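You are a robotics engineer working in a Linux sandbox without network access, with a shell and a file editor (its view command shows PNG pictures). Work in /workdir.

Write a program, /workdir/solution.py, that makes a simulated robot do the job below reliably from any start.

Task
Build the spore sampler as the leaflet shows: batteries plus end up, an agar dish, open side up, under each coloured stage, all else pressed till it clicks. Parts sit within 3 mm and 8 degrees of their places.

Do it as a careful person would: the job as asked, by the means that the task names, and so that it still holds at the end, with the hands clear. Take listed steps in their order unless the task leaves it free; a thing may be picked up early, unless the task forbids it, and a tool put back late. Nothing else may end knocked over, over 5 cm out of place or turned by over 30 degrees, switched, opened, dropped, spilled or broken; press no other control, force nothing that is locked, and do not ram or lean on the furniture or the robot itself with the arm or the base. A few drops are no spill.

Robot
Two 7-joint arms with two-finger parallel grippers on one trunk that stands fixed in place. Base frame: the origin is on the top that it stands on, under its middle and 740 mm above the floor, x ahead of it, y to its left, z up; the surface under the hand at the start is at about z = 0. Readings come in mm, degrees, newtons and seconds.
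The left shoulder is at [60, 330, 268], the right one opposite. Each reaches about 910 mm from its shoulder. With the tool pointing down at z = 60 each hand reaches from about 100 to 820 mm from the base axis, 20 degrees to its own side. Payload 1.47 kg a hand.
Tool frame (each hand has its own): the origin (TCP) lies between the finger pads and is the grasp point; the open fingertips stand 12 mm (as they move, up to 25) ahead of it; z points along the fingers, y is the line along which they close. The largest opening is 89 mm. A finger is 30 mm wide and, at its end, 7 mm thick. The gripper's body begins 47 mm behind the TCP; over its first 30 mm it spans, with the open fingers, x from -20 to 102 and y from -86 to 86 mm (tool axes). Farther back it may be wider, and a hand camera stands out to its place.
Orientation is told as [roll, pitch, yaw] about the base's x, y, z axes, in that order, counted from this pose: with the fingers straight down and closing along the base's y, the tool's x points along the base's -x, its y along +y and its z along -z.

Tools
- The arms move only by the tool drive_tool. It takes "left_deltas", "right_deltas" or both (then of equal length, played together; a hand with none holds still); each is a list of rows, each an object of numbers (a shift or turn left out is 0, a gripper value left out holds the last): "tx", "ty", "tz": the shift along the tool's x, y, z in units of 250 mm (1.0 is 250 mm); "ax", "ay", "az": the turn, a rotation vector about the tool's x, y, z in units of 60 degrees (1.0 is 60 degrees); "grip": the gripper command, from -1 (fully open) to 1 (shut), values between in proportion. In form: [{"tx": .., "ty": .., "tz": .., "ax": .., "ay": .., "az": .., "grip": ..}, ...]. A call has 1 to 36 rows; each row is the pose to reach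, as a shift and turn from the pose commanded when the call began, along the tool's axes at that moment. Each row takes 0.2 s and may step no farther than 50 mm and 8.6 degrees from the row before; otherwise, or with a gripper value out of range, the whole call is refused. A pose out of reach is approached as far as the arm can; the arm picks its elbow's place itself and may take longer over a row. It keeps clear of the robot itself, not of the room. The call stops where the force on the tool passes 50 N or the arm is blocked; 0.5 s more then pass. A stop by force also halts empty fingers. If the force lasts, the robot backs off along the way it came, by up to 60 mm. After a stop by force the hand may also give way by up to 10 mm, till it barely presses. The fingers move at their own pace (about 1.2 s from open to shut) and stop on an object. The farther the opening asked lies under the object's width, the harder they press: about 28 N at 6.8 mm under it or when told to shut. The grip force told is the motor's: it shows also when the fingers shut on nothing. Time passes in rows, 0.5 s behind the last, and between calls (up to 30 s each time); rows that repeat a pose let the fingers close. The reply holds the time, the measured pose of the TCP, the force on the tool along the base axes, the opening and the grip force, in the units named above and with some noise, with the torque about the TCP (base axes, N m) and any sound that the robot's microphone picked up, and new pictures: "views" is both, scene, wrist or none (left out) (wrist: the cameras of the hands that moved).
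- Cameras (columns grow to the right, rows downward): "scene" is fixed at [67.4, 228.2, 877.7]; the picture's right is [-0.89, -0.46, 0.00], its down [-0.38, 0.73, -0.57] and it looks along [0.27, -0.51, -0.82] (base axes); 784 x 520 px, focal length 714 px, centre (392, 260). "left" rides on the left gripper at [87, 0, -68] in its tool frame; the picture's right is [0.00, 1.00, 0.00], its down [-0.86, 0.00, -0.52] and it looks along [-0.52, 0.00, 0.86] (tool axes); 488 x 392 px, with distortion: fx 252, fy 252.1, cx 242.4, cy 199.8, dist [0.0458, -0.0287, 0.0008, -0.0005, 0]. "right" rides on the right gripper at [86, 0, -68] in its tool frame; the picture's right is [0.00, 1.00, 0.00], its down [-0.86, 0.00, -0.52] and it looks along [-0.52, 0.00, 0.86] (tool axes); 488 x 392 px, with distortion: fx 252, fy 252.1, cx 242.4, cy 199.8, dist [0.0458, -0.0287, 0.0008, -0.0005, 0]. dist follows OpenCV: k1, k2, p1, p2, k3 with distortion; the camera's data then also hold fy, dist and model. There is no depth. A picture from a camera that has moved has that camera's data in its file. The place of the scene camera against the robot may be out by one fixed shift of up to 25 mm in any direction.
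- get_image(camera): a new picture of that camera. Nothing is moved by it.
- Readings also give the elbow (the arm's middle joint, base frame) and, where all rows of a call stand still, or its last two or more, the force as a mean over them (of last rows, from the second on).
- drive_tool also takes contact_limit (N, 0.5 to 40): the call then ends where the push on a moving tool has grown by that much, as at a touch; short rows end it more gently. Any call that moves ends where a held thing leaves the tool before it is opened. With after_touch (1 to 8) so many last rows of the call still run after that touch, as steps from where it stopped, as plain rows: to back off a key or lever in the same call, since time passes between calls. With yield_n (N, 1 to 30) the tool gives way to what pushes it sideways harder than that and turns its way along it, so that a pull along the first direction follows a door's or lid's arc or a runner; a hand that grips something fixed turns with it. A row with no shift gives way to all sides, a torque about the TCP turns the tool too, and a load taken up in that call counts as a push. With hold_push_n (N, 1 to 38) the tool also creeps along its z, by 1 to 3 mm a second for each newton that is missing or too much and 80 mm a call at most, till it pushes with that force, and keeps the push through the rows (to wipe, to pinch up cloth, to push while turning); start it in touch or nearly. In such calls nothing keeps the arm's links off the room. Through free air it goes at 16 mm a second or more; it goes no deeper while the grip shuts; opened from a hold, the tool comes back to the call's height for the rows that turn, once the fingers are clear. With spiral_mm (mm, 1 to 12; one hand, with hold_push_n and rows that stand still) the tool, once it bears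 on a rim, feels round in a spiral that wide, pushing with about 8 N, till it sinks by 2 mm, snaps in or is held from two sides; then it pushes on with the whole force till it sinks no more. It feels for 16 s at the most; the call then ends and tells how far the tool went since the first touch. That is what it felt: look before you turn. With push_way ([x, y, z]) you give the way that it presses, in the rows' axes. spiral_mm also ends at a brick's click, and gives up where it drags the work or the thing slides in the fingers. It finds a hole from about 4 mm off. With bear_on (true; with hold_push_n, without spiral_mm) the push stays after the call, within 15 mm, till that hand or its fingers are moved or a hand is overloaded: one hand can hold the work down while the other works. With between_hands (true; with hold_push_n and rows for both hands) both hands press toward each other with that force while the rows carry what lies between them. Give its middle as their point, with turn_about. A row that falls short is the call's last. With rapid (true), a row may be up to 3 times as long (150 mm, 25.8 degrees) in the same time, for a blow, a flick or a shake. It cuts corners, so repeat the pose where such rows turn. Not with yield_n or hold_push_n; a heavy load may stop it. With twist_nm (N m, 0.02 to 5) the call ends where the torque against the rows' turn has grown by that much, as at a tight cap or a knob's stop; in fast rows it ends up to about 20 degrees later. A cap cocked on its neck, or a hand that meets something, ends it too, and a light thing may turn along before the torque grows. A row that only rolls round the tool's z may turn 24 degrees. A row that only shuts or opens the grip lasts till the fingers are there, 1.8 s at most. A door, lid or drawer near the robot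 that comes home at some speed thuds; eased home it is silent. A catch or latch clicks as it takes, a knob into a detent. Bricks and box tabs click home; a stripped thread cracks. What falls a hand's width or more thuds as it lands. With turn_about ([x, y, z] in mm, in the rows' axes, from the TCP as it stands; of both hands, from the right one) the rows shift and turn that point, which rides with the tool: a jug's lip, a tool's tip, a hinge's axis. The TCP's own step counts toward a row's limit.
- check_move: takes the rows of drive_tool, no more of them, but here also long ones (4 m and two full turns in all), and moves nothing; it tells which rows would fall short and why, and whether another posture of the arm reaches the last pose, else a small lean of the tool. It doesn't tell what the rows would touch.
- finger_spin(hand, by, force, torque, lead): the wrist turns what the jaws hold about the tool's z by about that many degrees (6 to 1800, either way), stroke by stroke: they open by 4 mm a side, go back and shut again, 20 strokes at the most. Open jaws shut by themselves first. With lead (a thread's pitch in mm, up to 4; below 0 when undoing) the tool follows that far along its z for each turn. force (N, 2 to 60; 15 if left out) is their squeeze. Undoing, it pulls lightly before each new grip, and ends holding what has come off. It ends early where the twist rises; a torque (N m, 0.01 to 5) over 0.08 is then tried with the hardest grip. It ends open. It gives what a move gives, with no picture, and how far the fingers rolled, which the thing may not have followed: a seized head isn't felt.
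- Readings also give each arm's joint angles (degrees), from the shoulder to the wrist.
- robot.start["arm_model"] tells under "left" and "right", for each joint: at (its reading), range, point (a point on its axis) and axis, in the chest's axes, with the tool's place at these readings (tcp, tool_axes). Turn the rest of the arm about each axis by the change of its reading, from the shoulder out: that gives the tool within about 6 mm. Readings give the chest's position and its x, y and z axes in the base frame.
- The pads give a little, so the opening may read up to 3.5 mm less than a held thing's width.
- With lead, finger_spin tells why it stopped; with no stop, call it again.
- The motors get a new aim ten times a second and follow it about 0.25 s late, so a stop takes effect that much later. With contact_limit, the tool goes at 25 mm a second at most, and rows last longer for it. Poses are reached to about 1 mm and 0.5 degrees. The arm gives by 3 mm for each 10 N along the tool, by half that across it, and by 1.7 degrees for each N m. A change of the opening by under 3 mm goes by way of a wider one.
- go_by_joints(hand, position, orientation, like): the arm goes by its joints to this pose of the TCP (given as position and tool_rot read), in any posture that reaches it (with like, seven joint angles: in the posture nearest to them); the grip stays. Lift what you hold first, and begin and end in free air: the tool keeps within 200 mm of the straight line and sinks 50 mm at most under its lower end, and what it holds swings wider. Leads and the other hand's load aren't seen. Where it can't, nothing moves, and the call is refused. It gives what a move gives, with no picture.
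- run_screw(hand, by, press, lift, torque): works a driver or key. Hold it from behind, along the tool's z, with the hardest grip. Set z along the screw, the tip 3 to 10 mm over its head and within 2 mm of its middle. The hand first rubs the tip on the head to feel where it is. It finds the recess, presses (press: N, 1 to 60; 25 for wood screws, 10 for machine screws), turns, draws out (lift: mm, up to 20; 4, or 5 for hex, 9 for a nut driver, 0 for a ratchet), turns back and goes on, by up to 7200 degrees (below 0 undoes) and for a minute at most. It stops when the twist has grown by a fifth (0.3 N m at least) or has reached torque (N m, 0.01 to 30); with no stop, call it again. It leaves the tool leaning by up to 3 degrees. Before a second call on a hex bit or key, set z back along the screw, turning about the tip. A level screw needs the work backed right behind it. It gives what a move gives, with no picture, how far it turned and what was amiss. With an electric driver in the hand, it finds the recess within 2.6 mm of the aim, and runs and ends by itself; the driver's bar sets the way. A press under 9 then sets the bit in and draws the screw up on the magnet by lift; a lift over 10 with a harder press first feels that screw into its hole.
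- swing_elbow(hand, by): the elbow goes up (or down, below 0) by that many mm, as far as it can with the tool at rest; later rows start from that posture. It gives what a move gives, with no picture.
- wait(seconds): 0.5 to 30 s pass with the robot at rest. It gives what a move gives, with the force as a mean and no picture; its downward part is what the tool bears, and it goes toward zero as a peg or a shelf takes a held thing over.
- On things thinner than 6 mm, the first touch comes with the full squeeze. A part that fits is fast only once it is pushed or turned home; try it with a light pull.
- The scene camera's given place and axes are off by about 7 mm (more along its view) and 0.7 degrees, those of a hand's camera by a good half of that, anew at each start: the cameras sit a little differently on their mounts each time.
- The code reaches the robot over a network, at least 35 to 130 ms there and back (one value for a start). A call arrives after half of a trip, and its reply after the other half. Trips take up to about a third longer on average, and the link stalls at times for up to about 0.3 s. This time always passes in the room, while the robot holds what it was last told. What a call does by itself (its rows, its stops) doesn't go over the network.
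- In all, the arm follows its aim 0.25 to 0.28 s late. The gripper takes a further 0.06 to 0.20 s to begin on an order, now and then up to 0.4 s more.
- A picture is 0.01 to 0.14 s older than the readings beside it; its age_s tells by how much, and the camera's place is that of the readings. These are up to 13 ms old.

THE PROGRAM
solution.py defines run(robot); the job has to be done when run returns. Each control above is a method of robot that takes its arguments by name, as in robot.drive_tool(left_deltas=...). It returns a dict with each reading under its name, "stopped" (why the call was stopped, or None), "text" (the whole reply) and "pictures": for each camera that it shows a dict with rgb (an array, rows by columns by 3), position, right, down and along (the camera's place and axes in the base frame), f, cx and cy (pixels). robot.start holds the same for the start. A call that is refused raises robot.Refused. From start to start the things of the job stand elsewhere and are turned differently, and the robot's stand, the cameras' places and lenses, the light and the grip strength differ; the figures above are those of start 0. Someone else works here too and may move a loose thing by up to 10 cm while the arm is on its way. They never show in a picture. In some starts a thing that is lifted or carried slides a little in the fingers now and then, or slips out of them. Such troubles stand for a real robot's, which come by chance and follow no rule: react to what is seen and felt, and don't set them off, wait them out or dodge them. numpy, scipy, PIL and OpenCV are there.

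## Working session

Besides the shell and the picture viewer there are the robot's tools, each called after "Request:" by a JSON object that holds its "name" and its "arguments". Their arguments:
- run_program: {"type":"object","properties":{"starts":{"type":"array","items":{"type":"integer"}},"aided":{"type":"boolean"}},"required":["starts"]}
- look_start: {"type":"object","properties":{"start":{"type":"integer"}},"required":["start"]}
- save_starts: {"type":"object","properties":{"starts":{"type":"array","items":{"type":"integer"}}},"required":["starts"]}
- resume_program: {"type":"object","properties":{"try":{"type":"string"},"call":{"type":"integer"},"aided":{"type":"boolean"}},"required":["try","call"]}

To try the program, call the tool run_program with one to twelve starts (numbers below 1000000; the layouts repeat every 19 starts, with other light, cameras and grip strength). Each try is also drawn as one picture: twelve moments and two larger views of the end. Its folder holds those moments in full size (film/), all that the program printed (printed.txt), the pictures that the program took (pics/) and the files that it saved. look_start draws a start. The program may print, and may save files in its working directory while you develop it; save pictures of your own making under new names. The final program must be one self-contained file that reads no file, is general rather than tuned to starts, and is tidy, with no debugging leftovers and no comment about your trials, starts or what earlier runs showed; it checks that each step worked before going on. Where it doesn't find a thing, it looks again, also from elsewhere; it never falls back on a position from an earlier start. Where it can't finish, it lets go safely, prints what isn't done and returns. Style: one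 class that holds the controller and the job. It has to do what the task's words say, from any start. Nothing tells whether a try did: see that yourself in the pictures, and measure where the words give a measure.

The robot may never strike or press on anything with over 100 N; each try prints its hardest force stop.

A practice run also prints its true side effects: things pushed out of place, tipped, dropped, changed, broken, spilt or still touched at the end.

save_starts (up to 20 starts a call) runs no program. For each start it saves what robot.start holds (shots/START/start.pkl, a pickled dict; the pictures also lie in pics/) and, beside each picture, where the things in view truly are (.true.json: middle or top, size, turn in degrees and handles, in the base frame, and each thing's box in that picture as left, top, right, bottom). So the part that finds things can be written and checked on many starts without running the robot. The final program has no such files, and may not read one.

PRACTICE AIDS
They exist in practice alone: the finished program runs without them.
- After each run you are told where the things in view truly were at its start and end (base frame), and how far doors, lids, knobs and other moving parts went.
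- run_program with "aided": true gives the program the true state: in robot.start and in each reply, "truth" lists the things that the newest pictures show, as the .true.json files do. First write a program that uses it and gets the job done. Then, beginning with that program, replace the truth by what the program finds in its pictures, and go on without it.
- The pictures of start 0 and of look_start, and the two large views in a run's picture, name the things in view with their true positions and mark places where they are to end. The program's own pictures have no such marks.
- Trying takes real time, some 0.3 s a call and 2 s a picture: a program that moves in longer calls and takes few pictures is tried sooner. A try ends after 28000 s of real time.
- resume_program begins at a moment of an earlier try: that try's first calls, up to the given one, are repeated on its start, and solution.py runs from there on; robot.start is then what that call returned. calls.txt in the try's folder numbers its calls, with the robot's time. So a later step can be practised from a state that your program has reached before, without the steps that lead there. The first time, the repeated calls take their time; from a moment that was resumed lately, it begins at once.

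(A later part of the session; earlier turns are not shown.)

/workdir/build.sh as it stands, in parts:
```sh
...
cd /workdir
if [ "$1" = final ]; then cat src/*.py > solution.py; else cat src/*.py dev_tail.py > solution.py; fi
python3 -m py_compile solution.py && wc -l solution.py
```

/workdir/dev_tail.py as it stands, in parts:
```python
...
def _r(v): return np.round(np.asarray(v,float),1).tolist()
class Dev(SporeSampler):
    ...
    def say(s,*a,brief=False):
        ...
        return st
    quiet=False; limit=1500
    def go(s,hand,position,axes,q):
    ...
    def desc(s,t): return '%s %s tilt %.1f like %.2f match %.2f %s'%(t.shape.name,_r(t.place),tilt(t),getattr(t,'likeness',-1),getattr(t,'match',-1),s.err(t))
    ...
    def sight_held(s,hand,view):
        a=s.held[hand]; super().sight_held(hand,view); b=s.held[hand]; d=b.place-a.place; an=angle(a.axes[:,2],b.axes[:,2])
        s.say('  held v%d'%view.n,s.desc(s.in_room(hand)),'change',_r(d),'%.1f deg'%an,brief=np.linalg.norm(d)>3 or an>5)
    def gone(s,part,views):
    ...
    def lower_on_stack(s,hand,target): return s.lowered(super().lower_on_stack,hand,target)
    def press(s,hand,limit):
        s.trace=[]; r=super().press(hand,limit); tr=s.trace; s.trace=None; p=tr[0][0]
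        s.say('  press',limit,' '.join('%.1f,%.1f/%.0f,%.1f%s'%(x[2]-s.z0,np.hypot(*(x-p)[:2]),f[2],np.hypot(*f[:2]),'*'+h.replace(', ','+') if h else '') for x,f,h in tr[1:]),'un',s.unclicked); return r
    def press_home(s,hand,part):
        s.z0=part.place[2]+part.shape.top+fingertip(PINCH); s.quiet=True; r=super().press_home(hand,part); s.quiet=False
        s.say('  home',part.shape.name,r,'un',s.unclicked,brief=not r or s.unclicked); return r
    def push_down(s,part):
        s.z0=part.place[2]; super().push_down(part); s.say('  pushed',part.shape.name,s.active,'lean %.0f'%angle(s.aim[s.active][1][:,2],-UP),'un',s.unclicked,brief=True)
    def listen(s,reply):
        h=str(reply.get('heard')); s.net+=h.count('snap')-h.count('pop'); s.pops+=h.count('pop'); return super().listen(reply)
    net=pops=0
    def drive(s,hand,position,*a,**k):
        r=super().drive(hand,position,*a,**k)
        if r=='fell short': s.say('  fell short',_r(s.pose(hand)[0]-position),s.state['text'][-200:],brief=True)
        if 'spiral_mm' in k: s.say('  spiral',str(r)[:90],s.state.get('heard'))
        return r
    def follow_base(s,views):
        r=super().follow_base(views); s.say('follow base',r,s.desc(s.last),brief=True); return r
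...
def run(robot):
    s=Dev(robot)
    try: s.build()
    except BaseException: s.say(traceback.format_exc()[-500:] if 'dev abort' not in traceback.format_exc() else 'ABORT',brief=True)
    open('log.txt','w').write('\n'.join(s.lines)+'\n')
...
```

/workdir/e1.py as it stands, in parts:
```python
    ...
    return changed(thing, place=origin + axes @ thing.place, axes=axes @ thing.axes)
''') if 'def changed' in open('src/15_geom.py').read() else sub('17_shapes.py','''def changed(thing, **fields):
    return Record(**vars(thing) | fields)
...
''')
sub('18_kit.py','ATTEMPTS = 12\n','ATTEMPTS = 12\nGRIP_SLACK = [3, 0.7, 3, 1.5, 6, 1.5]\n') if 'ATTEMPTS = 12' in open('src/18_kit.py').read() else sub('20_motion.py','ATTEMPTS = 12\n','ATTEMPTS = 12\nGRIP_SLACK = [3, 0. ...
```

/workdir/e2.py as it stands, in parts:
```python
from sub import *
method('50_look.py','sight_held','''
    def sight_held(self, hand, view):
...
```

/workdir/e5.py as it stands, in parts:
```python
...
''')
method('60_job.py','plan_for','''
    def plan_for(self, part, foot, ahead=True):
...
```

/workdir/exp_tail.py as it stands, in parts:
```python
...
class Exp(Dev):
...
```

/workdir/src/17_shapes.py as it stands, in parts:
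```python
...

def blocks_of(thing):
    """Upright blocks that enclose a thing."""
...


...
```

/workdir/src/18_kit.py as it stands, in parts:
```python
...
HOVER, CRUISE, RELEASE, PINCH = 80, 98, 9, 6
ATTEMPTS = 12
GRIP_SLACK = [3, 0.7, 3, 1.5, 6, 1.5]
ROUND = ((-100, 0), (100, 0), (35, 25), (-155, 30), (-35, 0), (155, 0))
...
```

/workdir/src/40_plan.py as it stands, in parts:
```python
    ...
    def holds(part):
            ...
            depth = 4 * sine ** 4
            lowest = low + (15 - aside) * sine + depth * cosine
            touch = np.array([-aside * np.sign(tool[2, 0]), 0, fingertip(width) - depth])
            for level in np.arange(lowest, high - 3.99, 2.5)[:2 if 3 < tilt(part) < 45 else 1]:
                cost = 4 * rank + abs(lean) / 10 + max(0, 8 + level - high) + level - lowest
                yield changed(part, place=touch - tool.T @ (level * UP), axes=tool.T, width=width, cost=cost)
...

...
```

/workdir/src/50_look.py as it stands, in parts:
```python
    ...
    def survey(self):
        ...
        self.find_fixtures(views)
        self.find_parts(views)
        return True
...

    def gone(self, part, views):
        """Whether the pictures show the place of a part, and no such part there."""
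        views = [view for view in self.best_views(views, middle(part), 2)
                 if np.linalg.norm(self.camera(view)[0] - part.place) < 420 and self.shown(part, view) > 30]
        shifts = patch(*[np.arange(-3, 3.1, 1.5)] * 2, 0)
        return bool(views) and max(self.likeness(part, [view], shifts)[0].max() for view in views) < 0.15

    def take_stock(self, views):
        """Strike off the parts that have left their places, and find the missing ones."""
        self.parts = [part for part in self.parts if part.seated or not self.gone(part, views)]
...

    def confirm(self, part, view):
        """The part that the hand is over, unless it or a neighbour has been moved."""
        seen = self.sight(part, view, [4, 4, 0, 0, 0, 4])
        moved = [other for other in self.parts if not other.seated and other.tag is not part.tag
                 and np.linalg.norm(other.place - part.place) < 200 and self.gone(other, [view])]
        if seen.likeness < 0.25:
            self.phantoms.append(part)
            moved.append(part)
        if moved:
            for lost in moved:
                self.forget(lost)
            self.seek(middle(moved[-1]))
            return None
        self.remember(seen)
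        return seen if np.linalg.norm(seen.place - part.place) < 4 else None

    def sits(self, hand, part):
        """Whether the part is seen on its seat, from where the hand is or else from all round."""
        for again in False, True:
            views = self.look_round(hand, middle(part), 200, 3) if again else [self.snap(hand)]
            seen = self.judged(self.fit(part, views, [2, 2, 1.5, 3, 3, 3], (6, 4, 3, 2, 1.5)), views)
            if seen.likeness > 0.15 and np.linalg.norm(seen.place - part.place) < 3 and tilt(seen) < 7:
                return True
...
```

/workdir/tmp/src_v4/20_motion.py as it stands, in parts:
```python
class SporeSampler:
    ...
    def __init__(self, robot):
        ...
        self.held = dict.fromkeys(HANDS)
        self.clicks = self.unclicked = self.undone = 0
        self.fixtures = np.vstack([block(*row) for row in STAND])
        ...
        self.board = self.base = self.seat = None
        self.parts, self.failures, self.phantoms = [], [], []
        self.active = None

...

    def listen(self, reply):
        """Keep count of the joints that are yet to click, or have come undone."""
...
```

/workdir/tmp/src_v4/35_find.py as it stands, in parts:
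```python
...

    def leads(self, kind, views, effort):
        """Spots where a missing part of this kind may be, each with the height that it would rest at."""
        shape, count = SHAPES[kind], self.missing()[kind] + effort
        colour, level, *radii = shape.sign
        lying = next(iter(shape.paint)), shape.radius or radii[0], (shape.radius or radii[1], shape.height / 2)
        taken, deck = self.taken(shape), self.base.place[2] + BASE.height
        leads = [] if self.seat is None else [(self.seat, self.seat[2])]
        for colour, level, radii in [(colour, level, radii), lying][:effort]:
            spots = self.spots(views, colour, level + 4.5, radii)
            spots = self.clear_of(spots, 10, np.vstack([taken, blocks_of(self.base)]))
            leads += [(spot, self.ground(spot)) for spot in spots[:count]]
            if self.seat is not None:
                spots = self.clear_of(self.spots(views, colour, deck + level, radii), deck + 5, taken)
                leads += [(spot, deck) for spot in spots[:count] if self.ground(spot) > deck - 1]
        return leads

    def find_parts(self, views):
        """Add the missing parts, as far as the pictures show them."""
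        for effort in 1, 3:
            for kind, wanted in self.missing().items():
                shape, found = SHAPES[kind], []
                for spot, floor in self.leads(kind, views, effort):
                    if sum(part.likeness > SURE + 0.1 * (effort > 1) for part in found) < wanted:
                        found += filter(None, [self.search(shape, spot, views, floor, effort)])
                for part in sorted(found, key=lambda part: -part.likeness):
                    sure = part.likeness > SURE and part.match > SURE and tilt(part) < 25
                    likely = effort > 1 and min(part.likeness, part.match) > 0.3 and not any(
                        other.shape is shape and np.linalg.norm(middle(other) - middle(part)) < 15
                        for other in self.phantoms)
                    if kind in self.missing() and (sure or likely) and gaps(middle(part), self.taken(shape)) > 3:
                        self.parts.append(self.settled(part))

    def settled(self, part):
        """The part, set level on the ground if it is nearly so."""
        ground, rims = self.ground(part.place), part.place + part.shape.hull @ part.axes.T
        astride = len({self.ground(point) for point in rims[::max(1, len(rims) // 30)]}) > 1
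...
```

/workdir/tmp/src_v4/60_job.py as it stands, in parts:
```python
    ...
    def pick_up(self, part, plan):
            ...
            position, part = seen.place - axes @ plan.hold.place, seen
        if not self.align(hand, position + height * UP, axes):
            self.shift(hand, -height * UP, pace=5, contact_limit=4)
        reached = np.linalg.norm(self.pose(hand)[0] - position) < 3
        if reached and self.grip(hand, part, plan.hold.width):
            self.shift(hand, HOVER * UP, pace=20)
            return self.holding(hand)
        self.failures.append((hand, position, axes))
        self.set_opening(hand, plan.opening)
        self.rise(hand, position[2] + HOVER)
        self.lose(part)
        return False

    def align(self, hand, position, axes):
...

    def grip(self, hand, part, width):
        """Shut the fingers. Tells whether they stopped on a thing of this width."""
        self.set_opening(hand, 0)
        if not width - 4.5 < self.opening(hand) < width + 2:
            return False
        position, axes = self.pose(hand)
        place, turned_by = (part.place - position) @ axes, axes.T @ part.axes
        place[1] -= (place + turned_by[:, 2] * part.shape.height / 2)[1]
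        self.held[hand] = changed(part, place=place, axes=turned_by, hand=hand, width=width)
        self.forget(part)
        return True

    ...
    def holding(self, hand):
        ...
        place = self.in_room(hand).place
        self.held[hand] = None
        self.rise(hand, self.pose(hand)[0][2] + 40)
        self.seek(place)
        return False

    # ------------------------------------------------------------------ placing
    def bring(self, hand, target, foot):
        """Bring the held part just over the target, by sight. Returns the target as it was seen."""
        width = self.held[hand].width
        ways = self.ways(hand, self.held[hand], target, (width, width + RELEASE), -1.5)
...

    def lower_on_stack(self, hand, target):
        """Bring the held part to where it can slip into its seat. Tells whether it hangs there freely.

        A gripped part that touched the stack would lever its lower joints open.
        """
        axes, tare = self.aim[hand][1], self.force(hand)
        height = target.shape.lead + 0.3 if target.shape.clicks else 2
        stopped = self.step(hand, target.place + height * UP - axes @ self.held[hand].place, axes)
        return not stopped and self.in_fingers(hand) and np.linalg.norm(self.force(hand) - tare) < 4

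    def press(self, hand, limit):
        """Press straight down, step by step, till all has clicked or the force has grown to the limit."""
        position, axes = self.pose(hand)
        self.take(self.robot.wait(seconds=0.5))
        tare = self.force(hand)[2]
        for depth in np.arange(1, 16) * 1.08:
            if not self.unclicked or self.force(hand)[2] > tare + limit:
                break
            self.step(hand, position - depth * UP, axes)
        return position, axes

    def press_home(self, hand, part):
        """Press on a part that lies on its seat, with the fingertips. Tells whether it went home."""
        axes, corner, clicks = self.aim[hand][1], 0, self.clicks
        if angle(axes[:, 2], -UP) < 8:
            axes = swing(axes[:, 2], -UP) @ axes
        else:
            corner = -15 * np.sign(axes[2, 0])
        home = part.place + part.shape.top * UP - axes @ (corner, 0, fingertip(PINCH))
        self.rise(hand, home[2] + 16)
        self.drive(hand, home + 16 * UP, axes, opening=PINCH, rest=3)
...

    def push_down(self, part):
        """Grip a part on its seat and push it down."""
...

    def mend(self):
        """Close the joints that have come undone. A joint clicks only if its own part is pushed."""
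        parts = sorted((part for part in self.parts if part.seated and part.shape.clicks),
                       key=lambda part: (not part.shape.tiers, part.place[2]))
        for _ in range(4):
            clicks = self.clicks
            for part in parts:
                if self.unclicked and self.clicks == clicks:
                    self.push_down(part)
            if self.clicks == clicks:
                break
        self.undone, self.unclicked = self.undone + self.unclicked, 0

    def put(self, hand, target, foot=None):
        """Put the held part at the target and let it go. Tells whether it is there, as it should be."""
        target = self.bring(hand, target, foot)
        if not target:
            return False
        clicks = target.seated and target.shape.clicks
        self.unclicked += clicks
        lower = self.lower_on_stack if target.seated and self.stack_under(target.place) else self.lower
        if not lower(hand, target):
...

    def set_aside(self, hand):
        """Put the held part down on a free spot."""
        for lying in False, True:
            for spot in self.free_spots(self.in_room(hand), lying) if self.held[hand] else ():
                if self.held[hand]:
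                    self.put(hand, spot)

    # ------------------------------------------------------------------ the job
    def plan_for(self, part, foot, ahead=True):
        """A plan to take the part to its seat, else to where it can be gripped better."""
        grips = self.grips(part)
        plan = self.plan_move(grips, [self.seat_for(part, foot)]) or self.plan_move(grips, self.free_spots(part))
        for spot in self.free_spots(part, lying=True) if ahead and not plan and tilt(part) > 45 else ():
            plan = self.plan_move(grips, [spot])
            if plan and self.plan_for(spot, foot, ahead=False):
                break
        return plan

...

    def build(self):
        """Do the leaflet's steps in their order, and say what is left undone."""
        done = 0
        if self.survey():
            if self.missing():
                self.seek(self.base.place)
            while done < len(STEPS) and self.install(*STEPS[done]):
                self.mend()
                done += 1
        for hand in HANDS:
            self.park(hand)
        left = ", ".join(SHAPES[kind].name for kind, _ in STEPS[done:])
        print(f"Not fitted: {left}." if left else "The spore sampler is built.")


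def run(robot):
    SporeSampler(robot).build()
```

```bash
cd /workdir && grep -h " sits " runs/014_*/log.txt runs/02[57]_*/log.txt | python3 -c "
import sys,re,numpy as np
np.set_printoptions(precision=2,suppress=True,linewidth=170)
R=[]
for l in sys.stdin:
    m=re.search(r'sits (\w+) v\d+ ([a-z ]+) \[.*?\] tilt ([\d.]+) like ([\d.-]+) match ([\d.]+) (.*?)off (\[.*\])',l)
    R.append((m[2],m[1],float(m[3]),float(m[4]),float(m[5]),eval(m[7]),m[6]))
for k in set(r[0] for r in R):
    r=[x for x in R if x[0]==k]; a=np.array([[x[2],x[3],x[4],np.linalg.norm(x[5]),x[5][2]] for x in r]); print(k,len(r)); print(np.percentile(a,[0,10,50,90,97,100],axis=0))
for x in R:
    if x[2]>2.5 or np.linalg.norm(x[5])>2: print(x)
"
```

```text
battery 23
[[ 0.2   0.29  0.65  0.28 -0.8 ]
 [ 0.4   0.32  0.68  0.38 -0.6 ]
 [ 1.1   0.39  0.81  0.84 -0.3 ]
 [ 1.58  0.44  0.9   1.23  0.16]
 [ 1.87  0.46  0.91  1.69  0.23]
 [ 2.4   0.47  0.92  1.95  0.3 ]]
agar dish 52
[[ 0.1   0.33  0.74  0.32 -0.1 ]
 [ 0.3   0.49  0.78  0.46  0.2 ]
 [ 0.55  0.67  0.87  1.07  0.5 ]
 [ 1.    0.71  0.94  1.5   0.9 ]
 [ 1.19  0.72  0.96  1.61  1.24]
 [ 5.7   0.73  0.97  1.94  1.4 ]]
('agar dish', 'True', 5.7, 0.53, 0.88, [0.9, 1.0, 1.4], 'ERR[-1.3, -0.8, -2.0] tilt7 ')
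```

```bash
cd /workdir && cat > e3.py <<'EOF'
from sub import *
# ---- readings
sub('20_motion.py','''    def listen(self, reply):''','''    def load(self, hand):
        """The force on the tool and the torque on it in N mm, read at rest."""
        self.take(self.robot.wait(seconds=1))
        return np.array([self.force(hand), 1000 * np.array(self.state[hand + "_torque"])])

    def listen(self, reply):''')
sub('20_motion.py','''        self.parts, self.failures, self.phantoms = [], [], []
''','''        self.parts, self.failures, self.phantoms, self.doubted = [], [], [], []
''')
sub('20_motion.py','self.clicks = self.unclicked = self.undone = 0','self.clicks = self.unclicked = 0')
import glob
f=[x for x in glob.glob('src/*.py') if 'ATTEMPTS = 12' in open(x).read()][0][4:]
sub(f,'ATTEMPTS = 12\n','STEP, GIVE = 1.08, 0.15  # the finest step of the arm; how far it gives outward per newton of push\nATTEMPTS = 16\n')
# ---- finding
method('35_find.py','leads','''
    def leads(self, kind, views, effort):
        """Spots where a missing part of this kind may be, each with the height that it would rest at."""
        shape, count = SHAPES[kind], self.missing()[kind] + effort
        colour, level, *radii = shape.sign
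        lying = next(iter(shape.paint)), shape.radius or radii[0], (shape.radius or radii[1], shape.height / 2)
        taken, deck = self.taken(shape), self.base.place[2] + BASE.height
        leads = []
        for colour, level, radii in [(colour, level, radii), lying][:effort]:
            spots = self.spots(views, colour, level + 4.5, radii)
            spots = self.clear_of(spots, 10, np.vstack([taken, blocks_of(self.base)]))
            leads += [(spot, self.ground(spot)) for spot in spots[:count]]
            if self.seat is not None:
                spots = self.clear_of(self.spots(views, colour, deck + level, radii), deck + 5, taken)
                leads += [(spot, deck) for spot in spots[:count] if self.ground(spot) > deck - 1]
        return leads + ([] if self.seat is None else [(self.seat, self.seat[2])])
''')
method('35_find.py','find_parts','''
    def find_parts(self, views):
        """Add the missing parts, as far as the pictures show them."""
        for effort in (1, 3) if views else ():
            for kind, wanted in self.missing().items():
                shape, found = SHAPES[kind], []
                for spot, floor in self.leads(kind, views, effort):
                    if sum(part.likeness > SURE + 0.1 * (effort > 1) for part in found) < wanted:
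                        part = self.search(shape, spot, views, floor, effort)
                        if part and lowest(part) > floor - 4 - BOARD.height * (floor == BOARD.height):
                            found.append(part)
                for part in sorted(found, key=lambda part: -part.likeness):
                    sure = part.likeness > SURE and part.match > SURE and tilt(part) < 25
                    likely = effort > 1 and min(part.likeness, part.match) > 0.3
                    refuted = part.likeness < 0.55 and among(part, self.phantoms)
                    free = gaps(middle(part), self.taken(shape)) > 3
                    if kind in self.missing() and (sure or likely) and free and not refuted:
                        self.parts.append(self.settled(part))
''')
sub('17_shapes.py','''def blocks_of(thing):''','''def lowest(thing):
    return thing.place[2] + (thing.shape.hull @ thing.axes[2]).min()


def among(thing, others):
    """Whether one of the others is of the same kind and at about the same place."""
    return any(other.shape is thing.shape and np.linalg.norm(middle(other) - middle(thing)) < 12
               for other in others)


def blocks_of(thing):''')
s=open('src/40_plan.py').read().replace('lowest = low','start = low').replace('np.arange(lowest, high','np.arange(start, high').replace('level - lowest','level - start'); open('src/40_plan.py','w').write(s)
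method('50_look.py','gone','''
    def gone(self, part, views):
        """Whether the pictures show the whole place of a part, and no such part there."""
        views = [view for view in self.best_views(views, middle(part), 2)
                 if np.linalg.norm(self.camera(view)[0] - part.place) < 420
                 and self.shown(part, view) > max(30, 0.85 * len(self.edges_seen(view, part)[0]))]
        shifts = patch(*[np.arange(-3, 3.1, 1.5)] * 2, 0)
        return bool(views) and max(self.likeness(part, [view], shifts)[0].max() for view in views) < 0.15
''')
method('50_look.py','confirm','''
    def confirm(self, part, view):
        """The part that the hand is over, unless it or a neighbour has been moved."""
        seen = self.sight(part, view, [4, 4, 0, 0, 0, 4])
        moved = [other for other in self.parts if not other.seated and other.tag is not part.tag
                 and np.linalg.norm(other.place - part.place) < 200 and not among(other, self.doubted)
                 and self.gone(other, [view])]
        self.doubted += moved
        if seen.likeness < 0.25:
            self.phantoms.append(part)
            moved.append(part)
        if moved:
            for lost in moved:
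                self.forget(lost)
            self.seek(middle(moved[-1]))
            return None
        self.remember(seen)
        return seen if np.linalg.norm(seen.place - part.place) < 4 else None
''')
sub('50_look.py','< 3 and tilt(seen) < 7:','< 3 and tilt(seen) < 3.8:')
# ---- the job
sub('60_job.py','''        if not self.align(hand, position + height * UP, axes):
            self.shift(hand, -height * UP, pace=5, contact_limit=4)
        reached = np.linalg.norm(self.pose(hand)[0] - position) < 3
        if reached and self.grip(hand, part, plan.hold.width):
            self.shift(hand, HOVER * UP, pace=20)
            return self.holding(hand)
        self.failures.append((hand, position, axes))
        self.set_opening(hand, plan.opening)
        self.rise(hand, position[2] + HOVER)
        self.lose(part)
        return False
''','''        stopped = (self.align(hand, position + height * UP, axes)
                   or self.shift(hand, -height * UP, pace=5, contact_limit=4))
        reached = np.linalg.norm(self.pose(hand)[0] - position) < 3
        if reached and self.grip(hand, part, plan.hold.width):
            self.sight_grip(hand)
            self.shift(hand, HOVER * UP, pace=20)
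            return self.holding(hand)
        self.failures.append((hand, position, axes))
        self.set_opening(hand, plan.opening)
        self.rise(hand, position[2] + HOVER)
        if reached or stopped not in (None, "fell short"):
            self.lose(part)
        return False
''')
method('60_job.py','grip','''
    def grip(self, hand, part, width):
        """Shut the fingers. Tells whether they stopped on a thing of this width."""
        self.set_opening(hand, 0)
        if not width - 4.5 < self.opening(hand) < width + 2:
            return False
        held = changed(in_axes(part, *self.pose(hand)), hand=hand, width=width)
        self.held[hand] = displaced(held, middle(held) * (0, -1, 0))
        self.forget(part)
        return True
''')
method('60_job.py','lower_on_stack','''
    def lower_on_stack(self, hand, target):
        """Bring the held part to where it can slip into its seat. Tells whether it hangs there freely.

        A gripped part that bore on the stack would lever its lower joints open. So it
        goes by small steps, and moves away from where it touches.
        """
        axes, tare = self.aim[hand][1], self.load(hand)
        foot = axes @ self.held[hand].place
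        goal = target.place - foot + (target.shape.lead + 0.3 if target.shape.clicks else 2) * UP
        for _ in range(4):
            for height in STEP * np.arange(1 if target.shape.clicks else 3, -1, -1):
                if self.step(hand, goal + height * UP, axes) or not self.in_fingers(hand):
                    return False
                if self.force(hand)[2] > tare[0, 2] + 2:
                    force, torque = self.load(hand) - tare
                    if force[2] > 1.5:
                        break
            else:
                return True
            self.step(hand, goal + 4 * UP, axes)
            goal += 1.2 * unit(np.cross(torque - np.cross(foot, force), UP))
        return False
''')
method('60_job.py','press','''
    def press(self, hand, limit):
        """Press down by small steps, till all has clicked or the push has grown to the limit.

        Under the push the arm gives outward. That would lever the stack open, so the steps make up for it.
        """
        position, axes = self.pose(hand)
        inward = unit((self.arms[hand].shoulder - position) * (1, 1, 0))
        tare, push = self.load(hand)[0, 2], 0
        for depth in STEP * np.arange(1, 18):
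            if not self.unclicked or push > limit:
                break
            self.step(hand, position - depth * UP + inward * GIVE * (push + 2) * (push > 1.2), axes)
            push = self.force(hand)[2] - tare
        if self.unclicked:
            self.load(hand)
        reached = self.pose(hand)[0][2]
        self.step(hand, position, axes)
        return reached
''')
method('60_job.py','press_home','''
    def press_home(self, hand, part, limits):
        """Press on a part that lies on its seat, with the fingertips. Tells whether it is in its seat."""
        axes, corner, clicks = self.aim[hand][1], 0, self.clicks
        if angle(axes[:, 2], -UP) < 8:
            axes = swing(axes[:, 2], -UP) @ axes
        else:
            corner = -15 * np.sign(axes[2, 0])
        home = part.place + part.shape.top * UP - axes @ (corner, 0, fingertip(PINCH))
        self.rise(hand, home[2] + 16)
        self.drive(hand, home + 16 * UP, axes, opening=PINCH, rest=3)
        if self.drive(hand, home + 6 * UP, axes, pace=3, contact_limit=3):
            self.shift(hand, 2 * UP)
        for limit in limits:
            height = self.press(hand, limit) - home[2]
            if not self.unclicked or self.clicks > clicks and height < 3:
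                return True
        return -4 < height < 3
''')
method('60_job.py','push_down','''
    def push_down(self, part, limit):
        """Grip a part on its seat and push it down."""
        for grip in self.grips(part)[:4]:
            hand, position, axes = grip.hand, grip.way.position, grip.way.axes
            self.use(hand)
            self.set_opening(hand, grip.opening)
            if self.travel(hand, position + HOVER * UP, axes):
                reached = not self.align(hand, position, axes)
                if reached:
                    self.set_opening(hand, 0)
                    self.press(hand, limit)
                    self.set_opening(hand, grip.opening)
                self.rise(hand, self.base.place[2] + 250)
                if reached:
                    return
''')
method('60_job.py','mend','''
    def mend(self):
        """Close the joints that haven't clicked, or have come undone.

        A joint clicks only if its own part is pushed, and a push may undo the joints
        under it, the lowest first. So the stack is gone over from above.
        """
        parts = [part for part in self.parts if part.seated and part.shape.clicks]
        stack = sorted((part for part in parts if part.shape.sign[0] != "black"), key=lambda part: part.place[2])
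        beside = [part for part in parts if part.shape.sign[0] == "black"]
        sweeps = (stack[:1], 8), (stack[:2], 8), (stack, 12), (beside, 20), (stack, 20)
        for sweep, limit in sweeps:
            for part in sweep[::-1]:
                if self.unclicked:
                    self.push_down(part, limit)
''')
sub('60_job.py','''        self.held[hand] = None
        self.remember(target)
        home = not (clicks and self.unclicked) or self.press_home(hand, target)
        self.rise(hand, self.pose(hand)[0][2] + 60)
        if home and (clicks or not target.seated or self.sits(hand, target)):
            return True
        self.lose(target)
''','''        self.held[hand] = None
        self.remember(target)
        home = not (clicks and self.unclicked) or self.press_home(hand, target, (7, 13, 20))
        self.rise(hand, self.pose(hand)[0][2] + 60)
        if clicks and not self.unclicked or not target.seated or home and self.sits(hand, target):
            return True
        self.unclicked = max(self.unclicked - clicks, 0)
        self.lose(target)
''')
method('60_job.py','set_aside','''
    def set_aside(self, hand):
        """Put the held part down on a free spot: standing, lying, or else just as it hangs."""
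        for lying in False, True:
            for spot in self.free_spots(self.in_room(hand), lying) if self.held[hand] else ():
                if self.held[hand]:
                    self.put(hand, spot)
        if self.held[hand]:
            part = self.in_room(hand)
            over = self.pose(hand)[0] - middle(part) + 140 * UP
            any(self.travel(hand, spot.place + over, self.aim[hand][1]) for spot in self.free_spots(part))
            self.shift(hand, -self.aim[hand][0][2] * UP, pace=10, contact_limit=3)
            self.set_opening(hand, min(part.width + RELEASE, FULL_OPENING))
            part, self.held[hand] = self.in_room(hand), None
            self.rise(hand, self.pose(hand)[0][2] + HOVER)
            self.seek(middle(part))
''')
method('60_job.py','install','''
    def loose(self, kind):
        """The loose parts of a kind, the nearest to the seat first."""
        parts = [part for part in self.parts if part.shape is SHAPES[kind] and not part.seated]
        return sorted(parts, key=lambda part: np.linalg.norm(part.place - self.seat))

    def install(self, kind, foot):
        """One step of the leaflet. Tells whether the part ended on its seat."""
        self.failures, self.phantoms, self.doubted = [], [], []
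        searches = 0
        for _ in range(ATTEMPTS):
            self.seat = self.base.place + self.base.axes @ foot
            if not self.loose(kind):
                searches, self.phantoms = searches + 1, []
                if searches > 2:
                    return False
                self.seek(self.base.place)
                continue
            for part in self.loose(kind):
                doubtful = tilt(part) > 1 and not part.inspected
                plan = not doubtful and self.plan_for(part, foot)
                if plan or doubtful:
                    break
            if not plan:
                self.failures = self.failures[not doubtful:]
                self.lose(part)
            elif self.pick_up(part, plan):
                hand = plan.hand
                for _ in range(4 if plan.target.seated else 0):
                    if self.held[hand] and self.put(hand, self.seat_for(part, foot), foot):
                        return True
                if not plan.target.seated:
                    self.put(hand, plan.target)
                self.set_aside(hand)
        return False
''')
method('60_job.py','build','''
    def build(self):
        """Do the leaflet's steps in their order, and say what is left undone."""
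        done = unfastened = 0
        if self.survey():
            if self.missing():
                self.seek(self.base.place)
            while done < len(STEPS) and self.install(*STEPS[done]):
                self.mend()
                done, unfastened, self.unclicked = done + 1, unfastened + self.unclicked, 0
        for hand in HANDS:
            self.park(hand)
        if done < len(STEPS):
            print("Not fitted:", ", ".join(SHAPES[kind].name for kind, _ in STEPS[done:]))
        if unfastened:
            print("Joints that didn't click:", unfastened)
        if done == len(STEPS) and not unfastened:
            print("The spore sampler is built.")
''')
EOF
python3 e3.py && ./build.sh && cat mock.py | head -70
```

```text
1701 solution.py
"""kinematic mock: no vision, tests planning/travel/job logic"""
from off import *
exec(compile(open('dev_tail.py').read(),'tail','exec'))
cal=pickle.load(open('tmp/cal.pkl','rb')); byname={s.name:s for s in SHAPES.values()}
class Mock:
    Refused=RuntimeError
    def __init__(s,start): s.start=start; s.st={k:v for k,v in start.items() if k not in('pictures','truth')}; s.st['t']=0
    def setpose(s,h,p,R,q=None):
        s.st[h+'_position']=list(p); s.st[h+'_tool_rot']=Rotation.from_matrix(R@TOOL_DOWN).as_euler('xyz',degrees=True).tolist()
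        if q is None:
            q,l=s.S.inverse(h,p,R); q=q[0]
            if l[0]<0: print('   !! drive beyond reach',h,p,l)
        s.st[h+'_joint angles']=list(q)
    def drive_tool(s,contact_limit=None,**k):
        (key,rows),=k.items(); h=key.split('_')[0]; p,R=s.S.pose(h); r=rows[-1]; heard=None; stopped=None
        p=p+R@np.array([r['tx'],r['ty'],r['tz']])*250; R=R@spin(np.array([r['ax'],r['ay'],r['az']])*60)
        s.setpose(h,p,R); s.st['t']+=0.5+0.2*len(rows)
        if 'grip' in r: s.st[h+'_gripper_width']=(1-r['grip'])*44.4 if r['grip']<1 else s.S.w
        return dict(s.st,stopped=stopped,heard=heard)
    def go_by_joints(s,hand,position,orientation,like):
        s.st['t']+=1+np.abs(np.array(like)-s.S.joints(hand)).max()/30
        s.setpose(hand,position,Rotation.from_euler('xyz',orientation,degrees=True).as_matrix()@TOOL_DOWN,like); return dict(s.st,stopped=None,heard='snap' if s.S.trace and len(s.S.trace)>6 and s.S.unclicked else None)
    def wait(s,seconds): return dict(s.st,stopped=None)
class M(Dev):
    limit=3000
    def snap(s,h): s.meta.append(0); return Record(n=len(s.meta),hand=h)
    def sight(s,t,v,sl): return changed(t,likeness=1)
    def sight_held(s,h,v): pass
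    def gone(s,p,v): return False
    def shown(s,p,v): return 99
    def sits(s,h,p): return True
    def grip(s,h,p,w): s.w=w; return super().grip(h,p,w)
    def lose(s,p): s.look_round(s.active,middle(p),240,4); p.inspected=True
    def take_stock(s,v): return []
    def survey(s):
        base,parts,fx,s.base,s.parts,s.fixtures=s.base,s.parts,s.fixtures,None,[],s.fixtures[:6]
        for hand in HANDS: s.drive(hand,np.r_[s.pose(hand)[0][:2],360])
        n=[len(s.scan(h)) for h in HANDS]; s.base,s.fixtures=base,fx
        n+=[len(s.look_round(h,base.place+46*UP,200,6)) for h in HANDS[::-1]]; s.parts=parts
        s.say('views',n,brief=True); return True
for L,f in sets().items():
    if sys.argv[1:] and str(L) not in sys.argv[1:]: continue
    S0,V,T=load(f); t=[t for t in T if 'base' in t['name']][0]; S0.mount=cal[L]
    S0.base=thing_at(BASE,np.r_[t['centre'][:2],t['foot_top_z'][0]],turn(UP,t['yaw'])); S0.find_fixtures(V)
    R=Mock(S0.robot.start); S=R.S=M(R)
    S.base,S.board,S.fixtures,S.cloths=S0.base,S0.board,S0.fixtures,S0.cloths
    for n,p,a in pickle.load(open('tmp/parts%d.pkl'%L,'rb')): S.parts.append(S.settled(thing_at(byname[n],p,a)))
    t0=time.time(); print('L',L,end=' '); S.build(); print('\n'.join(S.brief)); print('t %.0f calls %d pics %d cpu %.0f'%(S.t,S.ncall,len(S.meta),time.time()-t0),flush=True)
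    open('tmp/mock%d.txt'%L,'w').write('\n'.join(S.lines))
```

```bash
cd /workdir && cat > e4.py <<'EOF'
from sub import *
sub('60_job.py','''        clicks = target.seated and target.shape.clicks
        self.unclicked += clicks
''','''        clicks, heard = target.seated and target.shape.clicks, self.clicks
        self.unclicked += clicks
''')
sub('60_job.py','''        if clicks and not self.unclicked or not target.seated or home and self.sits(hand, target):
''','''        if home and (not target.seated or clicks and self.clicks > heard or self.sits(hand, target)):
''')
s=open('dev_tail.py').read()
a=s.index('    def press(s,hand,limit):'); b=s.index('    def listen(s,reply):')
s=s[:a]+'''    def press(s,hand,limit):
        p=s.pose(hand)[0]; o=unit((p-s.arms[hand].shoulder)*(1,1,0)); t=np.cross(UP,o)
        s.trace=[]; r=super().press(hand,limit); tr=s.trace; s.trace=None; f0=tr[0][1]
        s.say('  press',limit,'r%.0f b%.0f'%(np.linalg.norm((p-s.arms[hand].shoulder)[:2]),heading(o)),' '.join('%.1f(%.1f,%.1f)%.0f(%.1f,%.1f)%s'%(x[2]-s.z0,(x-p)@o,(x-p)@t,(f-f0)[2],(f-f0)@o,(f-f0)@t,'*'+h.replace(', ','+') if h else '') for x,f,h in tr[1:] if (f-f0)[2]>1 or h),'un',s.unclicked); return r
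    def load(s,hand):
        r=super().load(hand)
        if s.quiet and s.trace is None: s.say('  load',_r(r[0]),_r(r[1]),_r(s.pose(hand)[0]))
        return r
    def press_home(s,hand,part,limits):
        s.z0=part.place[2]+part.shape.top+fingertip(PINCH); s.quiet=True; r=super().press_home(hand,part,limits); s.quiet=False
        s.say('  home',part.shape.name,r,'un',s.unclicked,brief=not r or s.unclicked); return r
    def push_down(s,part,limit):
        s.z0=part.place[2]; super().push_down(part,limit); s.say('  pushed',part.shape.name,s.active,'lean %.0f'%angle(s.aim[s.active][1][:,2],-UP),'un',s.unclicked,brief=True)
    def sight_grip(s,hand):
        a=s.held[hand].place.copy(); super().sight_grip(hand); b=s.held[hand]
        s.say('  gripped v%d'%(len(s.meta)-1),s.desc(s.in_room(hand)),'change',_r(b.place-a),'appears',_r(middle(b.appears)-middle(b)),'%.1f deg'%angle(b.axes[:,2],b.appears.axes[:,2]))
'''+s[b:]
s=s.replace("s.say('  held v%d'%view.n,s.desc(s.in_room(hand)),'change',_r(d),'%.1f deg'%an,brief=np.linalg.norm(d)>3 or an>5)","s.say('  held v%d'%view.n,s.desc(s.in_room(hand)),'change',_r(d),'%.1f deg'%an,brief=b is not a)")
s=s.replace("limit=1500","limit=2000")
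s=s.replace("    try: s.build()\n","    try: s.build(); s.say('END t %.0f net %d pops %d'%(s.t,s.net,s.pops),brief=True); print(s.brief[-1]); globals().get('extra',len)(s) if 'extra' in globals() else 0\n")
s=s.replace("[:700])","[:500])")
open('dev_tail.py','w').write(s)
m=open('mock.py').read().replace("    def sight_held(s,h,v): pass\n","    def sight_held(s,h,v): pass\n    def sight_grip(s,h): pass\n"); open('mock.py','w').write(m)
open('x4.py','w').write('''
def extra(s):
    global GIVE
    caps=[p for p in s.parts if p.shape is SHAPES['cap'] and p.seated]
    if not caps or s.net!=9 or s.t>1400: return
    cap=caps[0]; s.brief=s.brief[:12]; n=len(s.brief)
    for k in 0.22,0.08,0.15:
        hand=HANDS[int(cap.place[1]<-60)]; s.use(hand); s.set_opening(hand,PINCH)
        axes=tool_axes(heading(cap.place-s.arms[hand].shoulder)+(180 if k!=0.15 else 110))
        if not s.travel(hand,cap.place+130*UP,axes): continue
        GIVE=k; s.unclicked=1; s.say('X give',k); pops=s.pops
        s.press_home(hand,cap,(11,)); s.unclicked-=1; GIVE=0.15; s.rise(hand,300); s.say('X pops',s.pops-pops)
        s.mend(); s.say('X net',s.net)
        if s.net!=9: break
    s.brief=s.brief[:n]
    for hand in HANDS: s.park(hand)
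''')
EOF
python3 e4.py && ./build.sh && time python3 mock.py 12 2>&1 | tail -8
```

```text
1709 solution.py
L 12 The spore sampler is built.
33 152s views [8, 6, 6, 5]
t 665 calls 416 pics 93 cpu 50
real	0m56.909s
user	0m55.237s
sys	0m0.792s
```

```bash
cd /workdir && cat src/*.py dev_tail.py x4.py > solution.py && python3 -m py_compile solution.py
```

```text
(no output)
```

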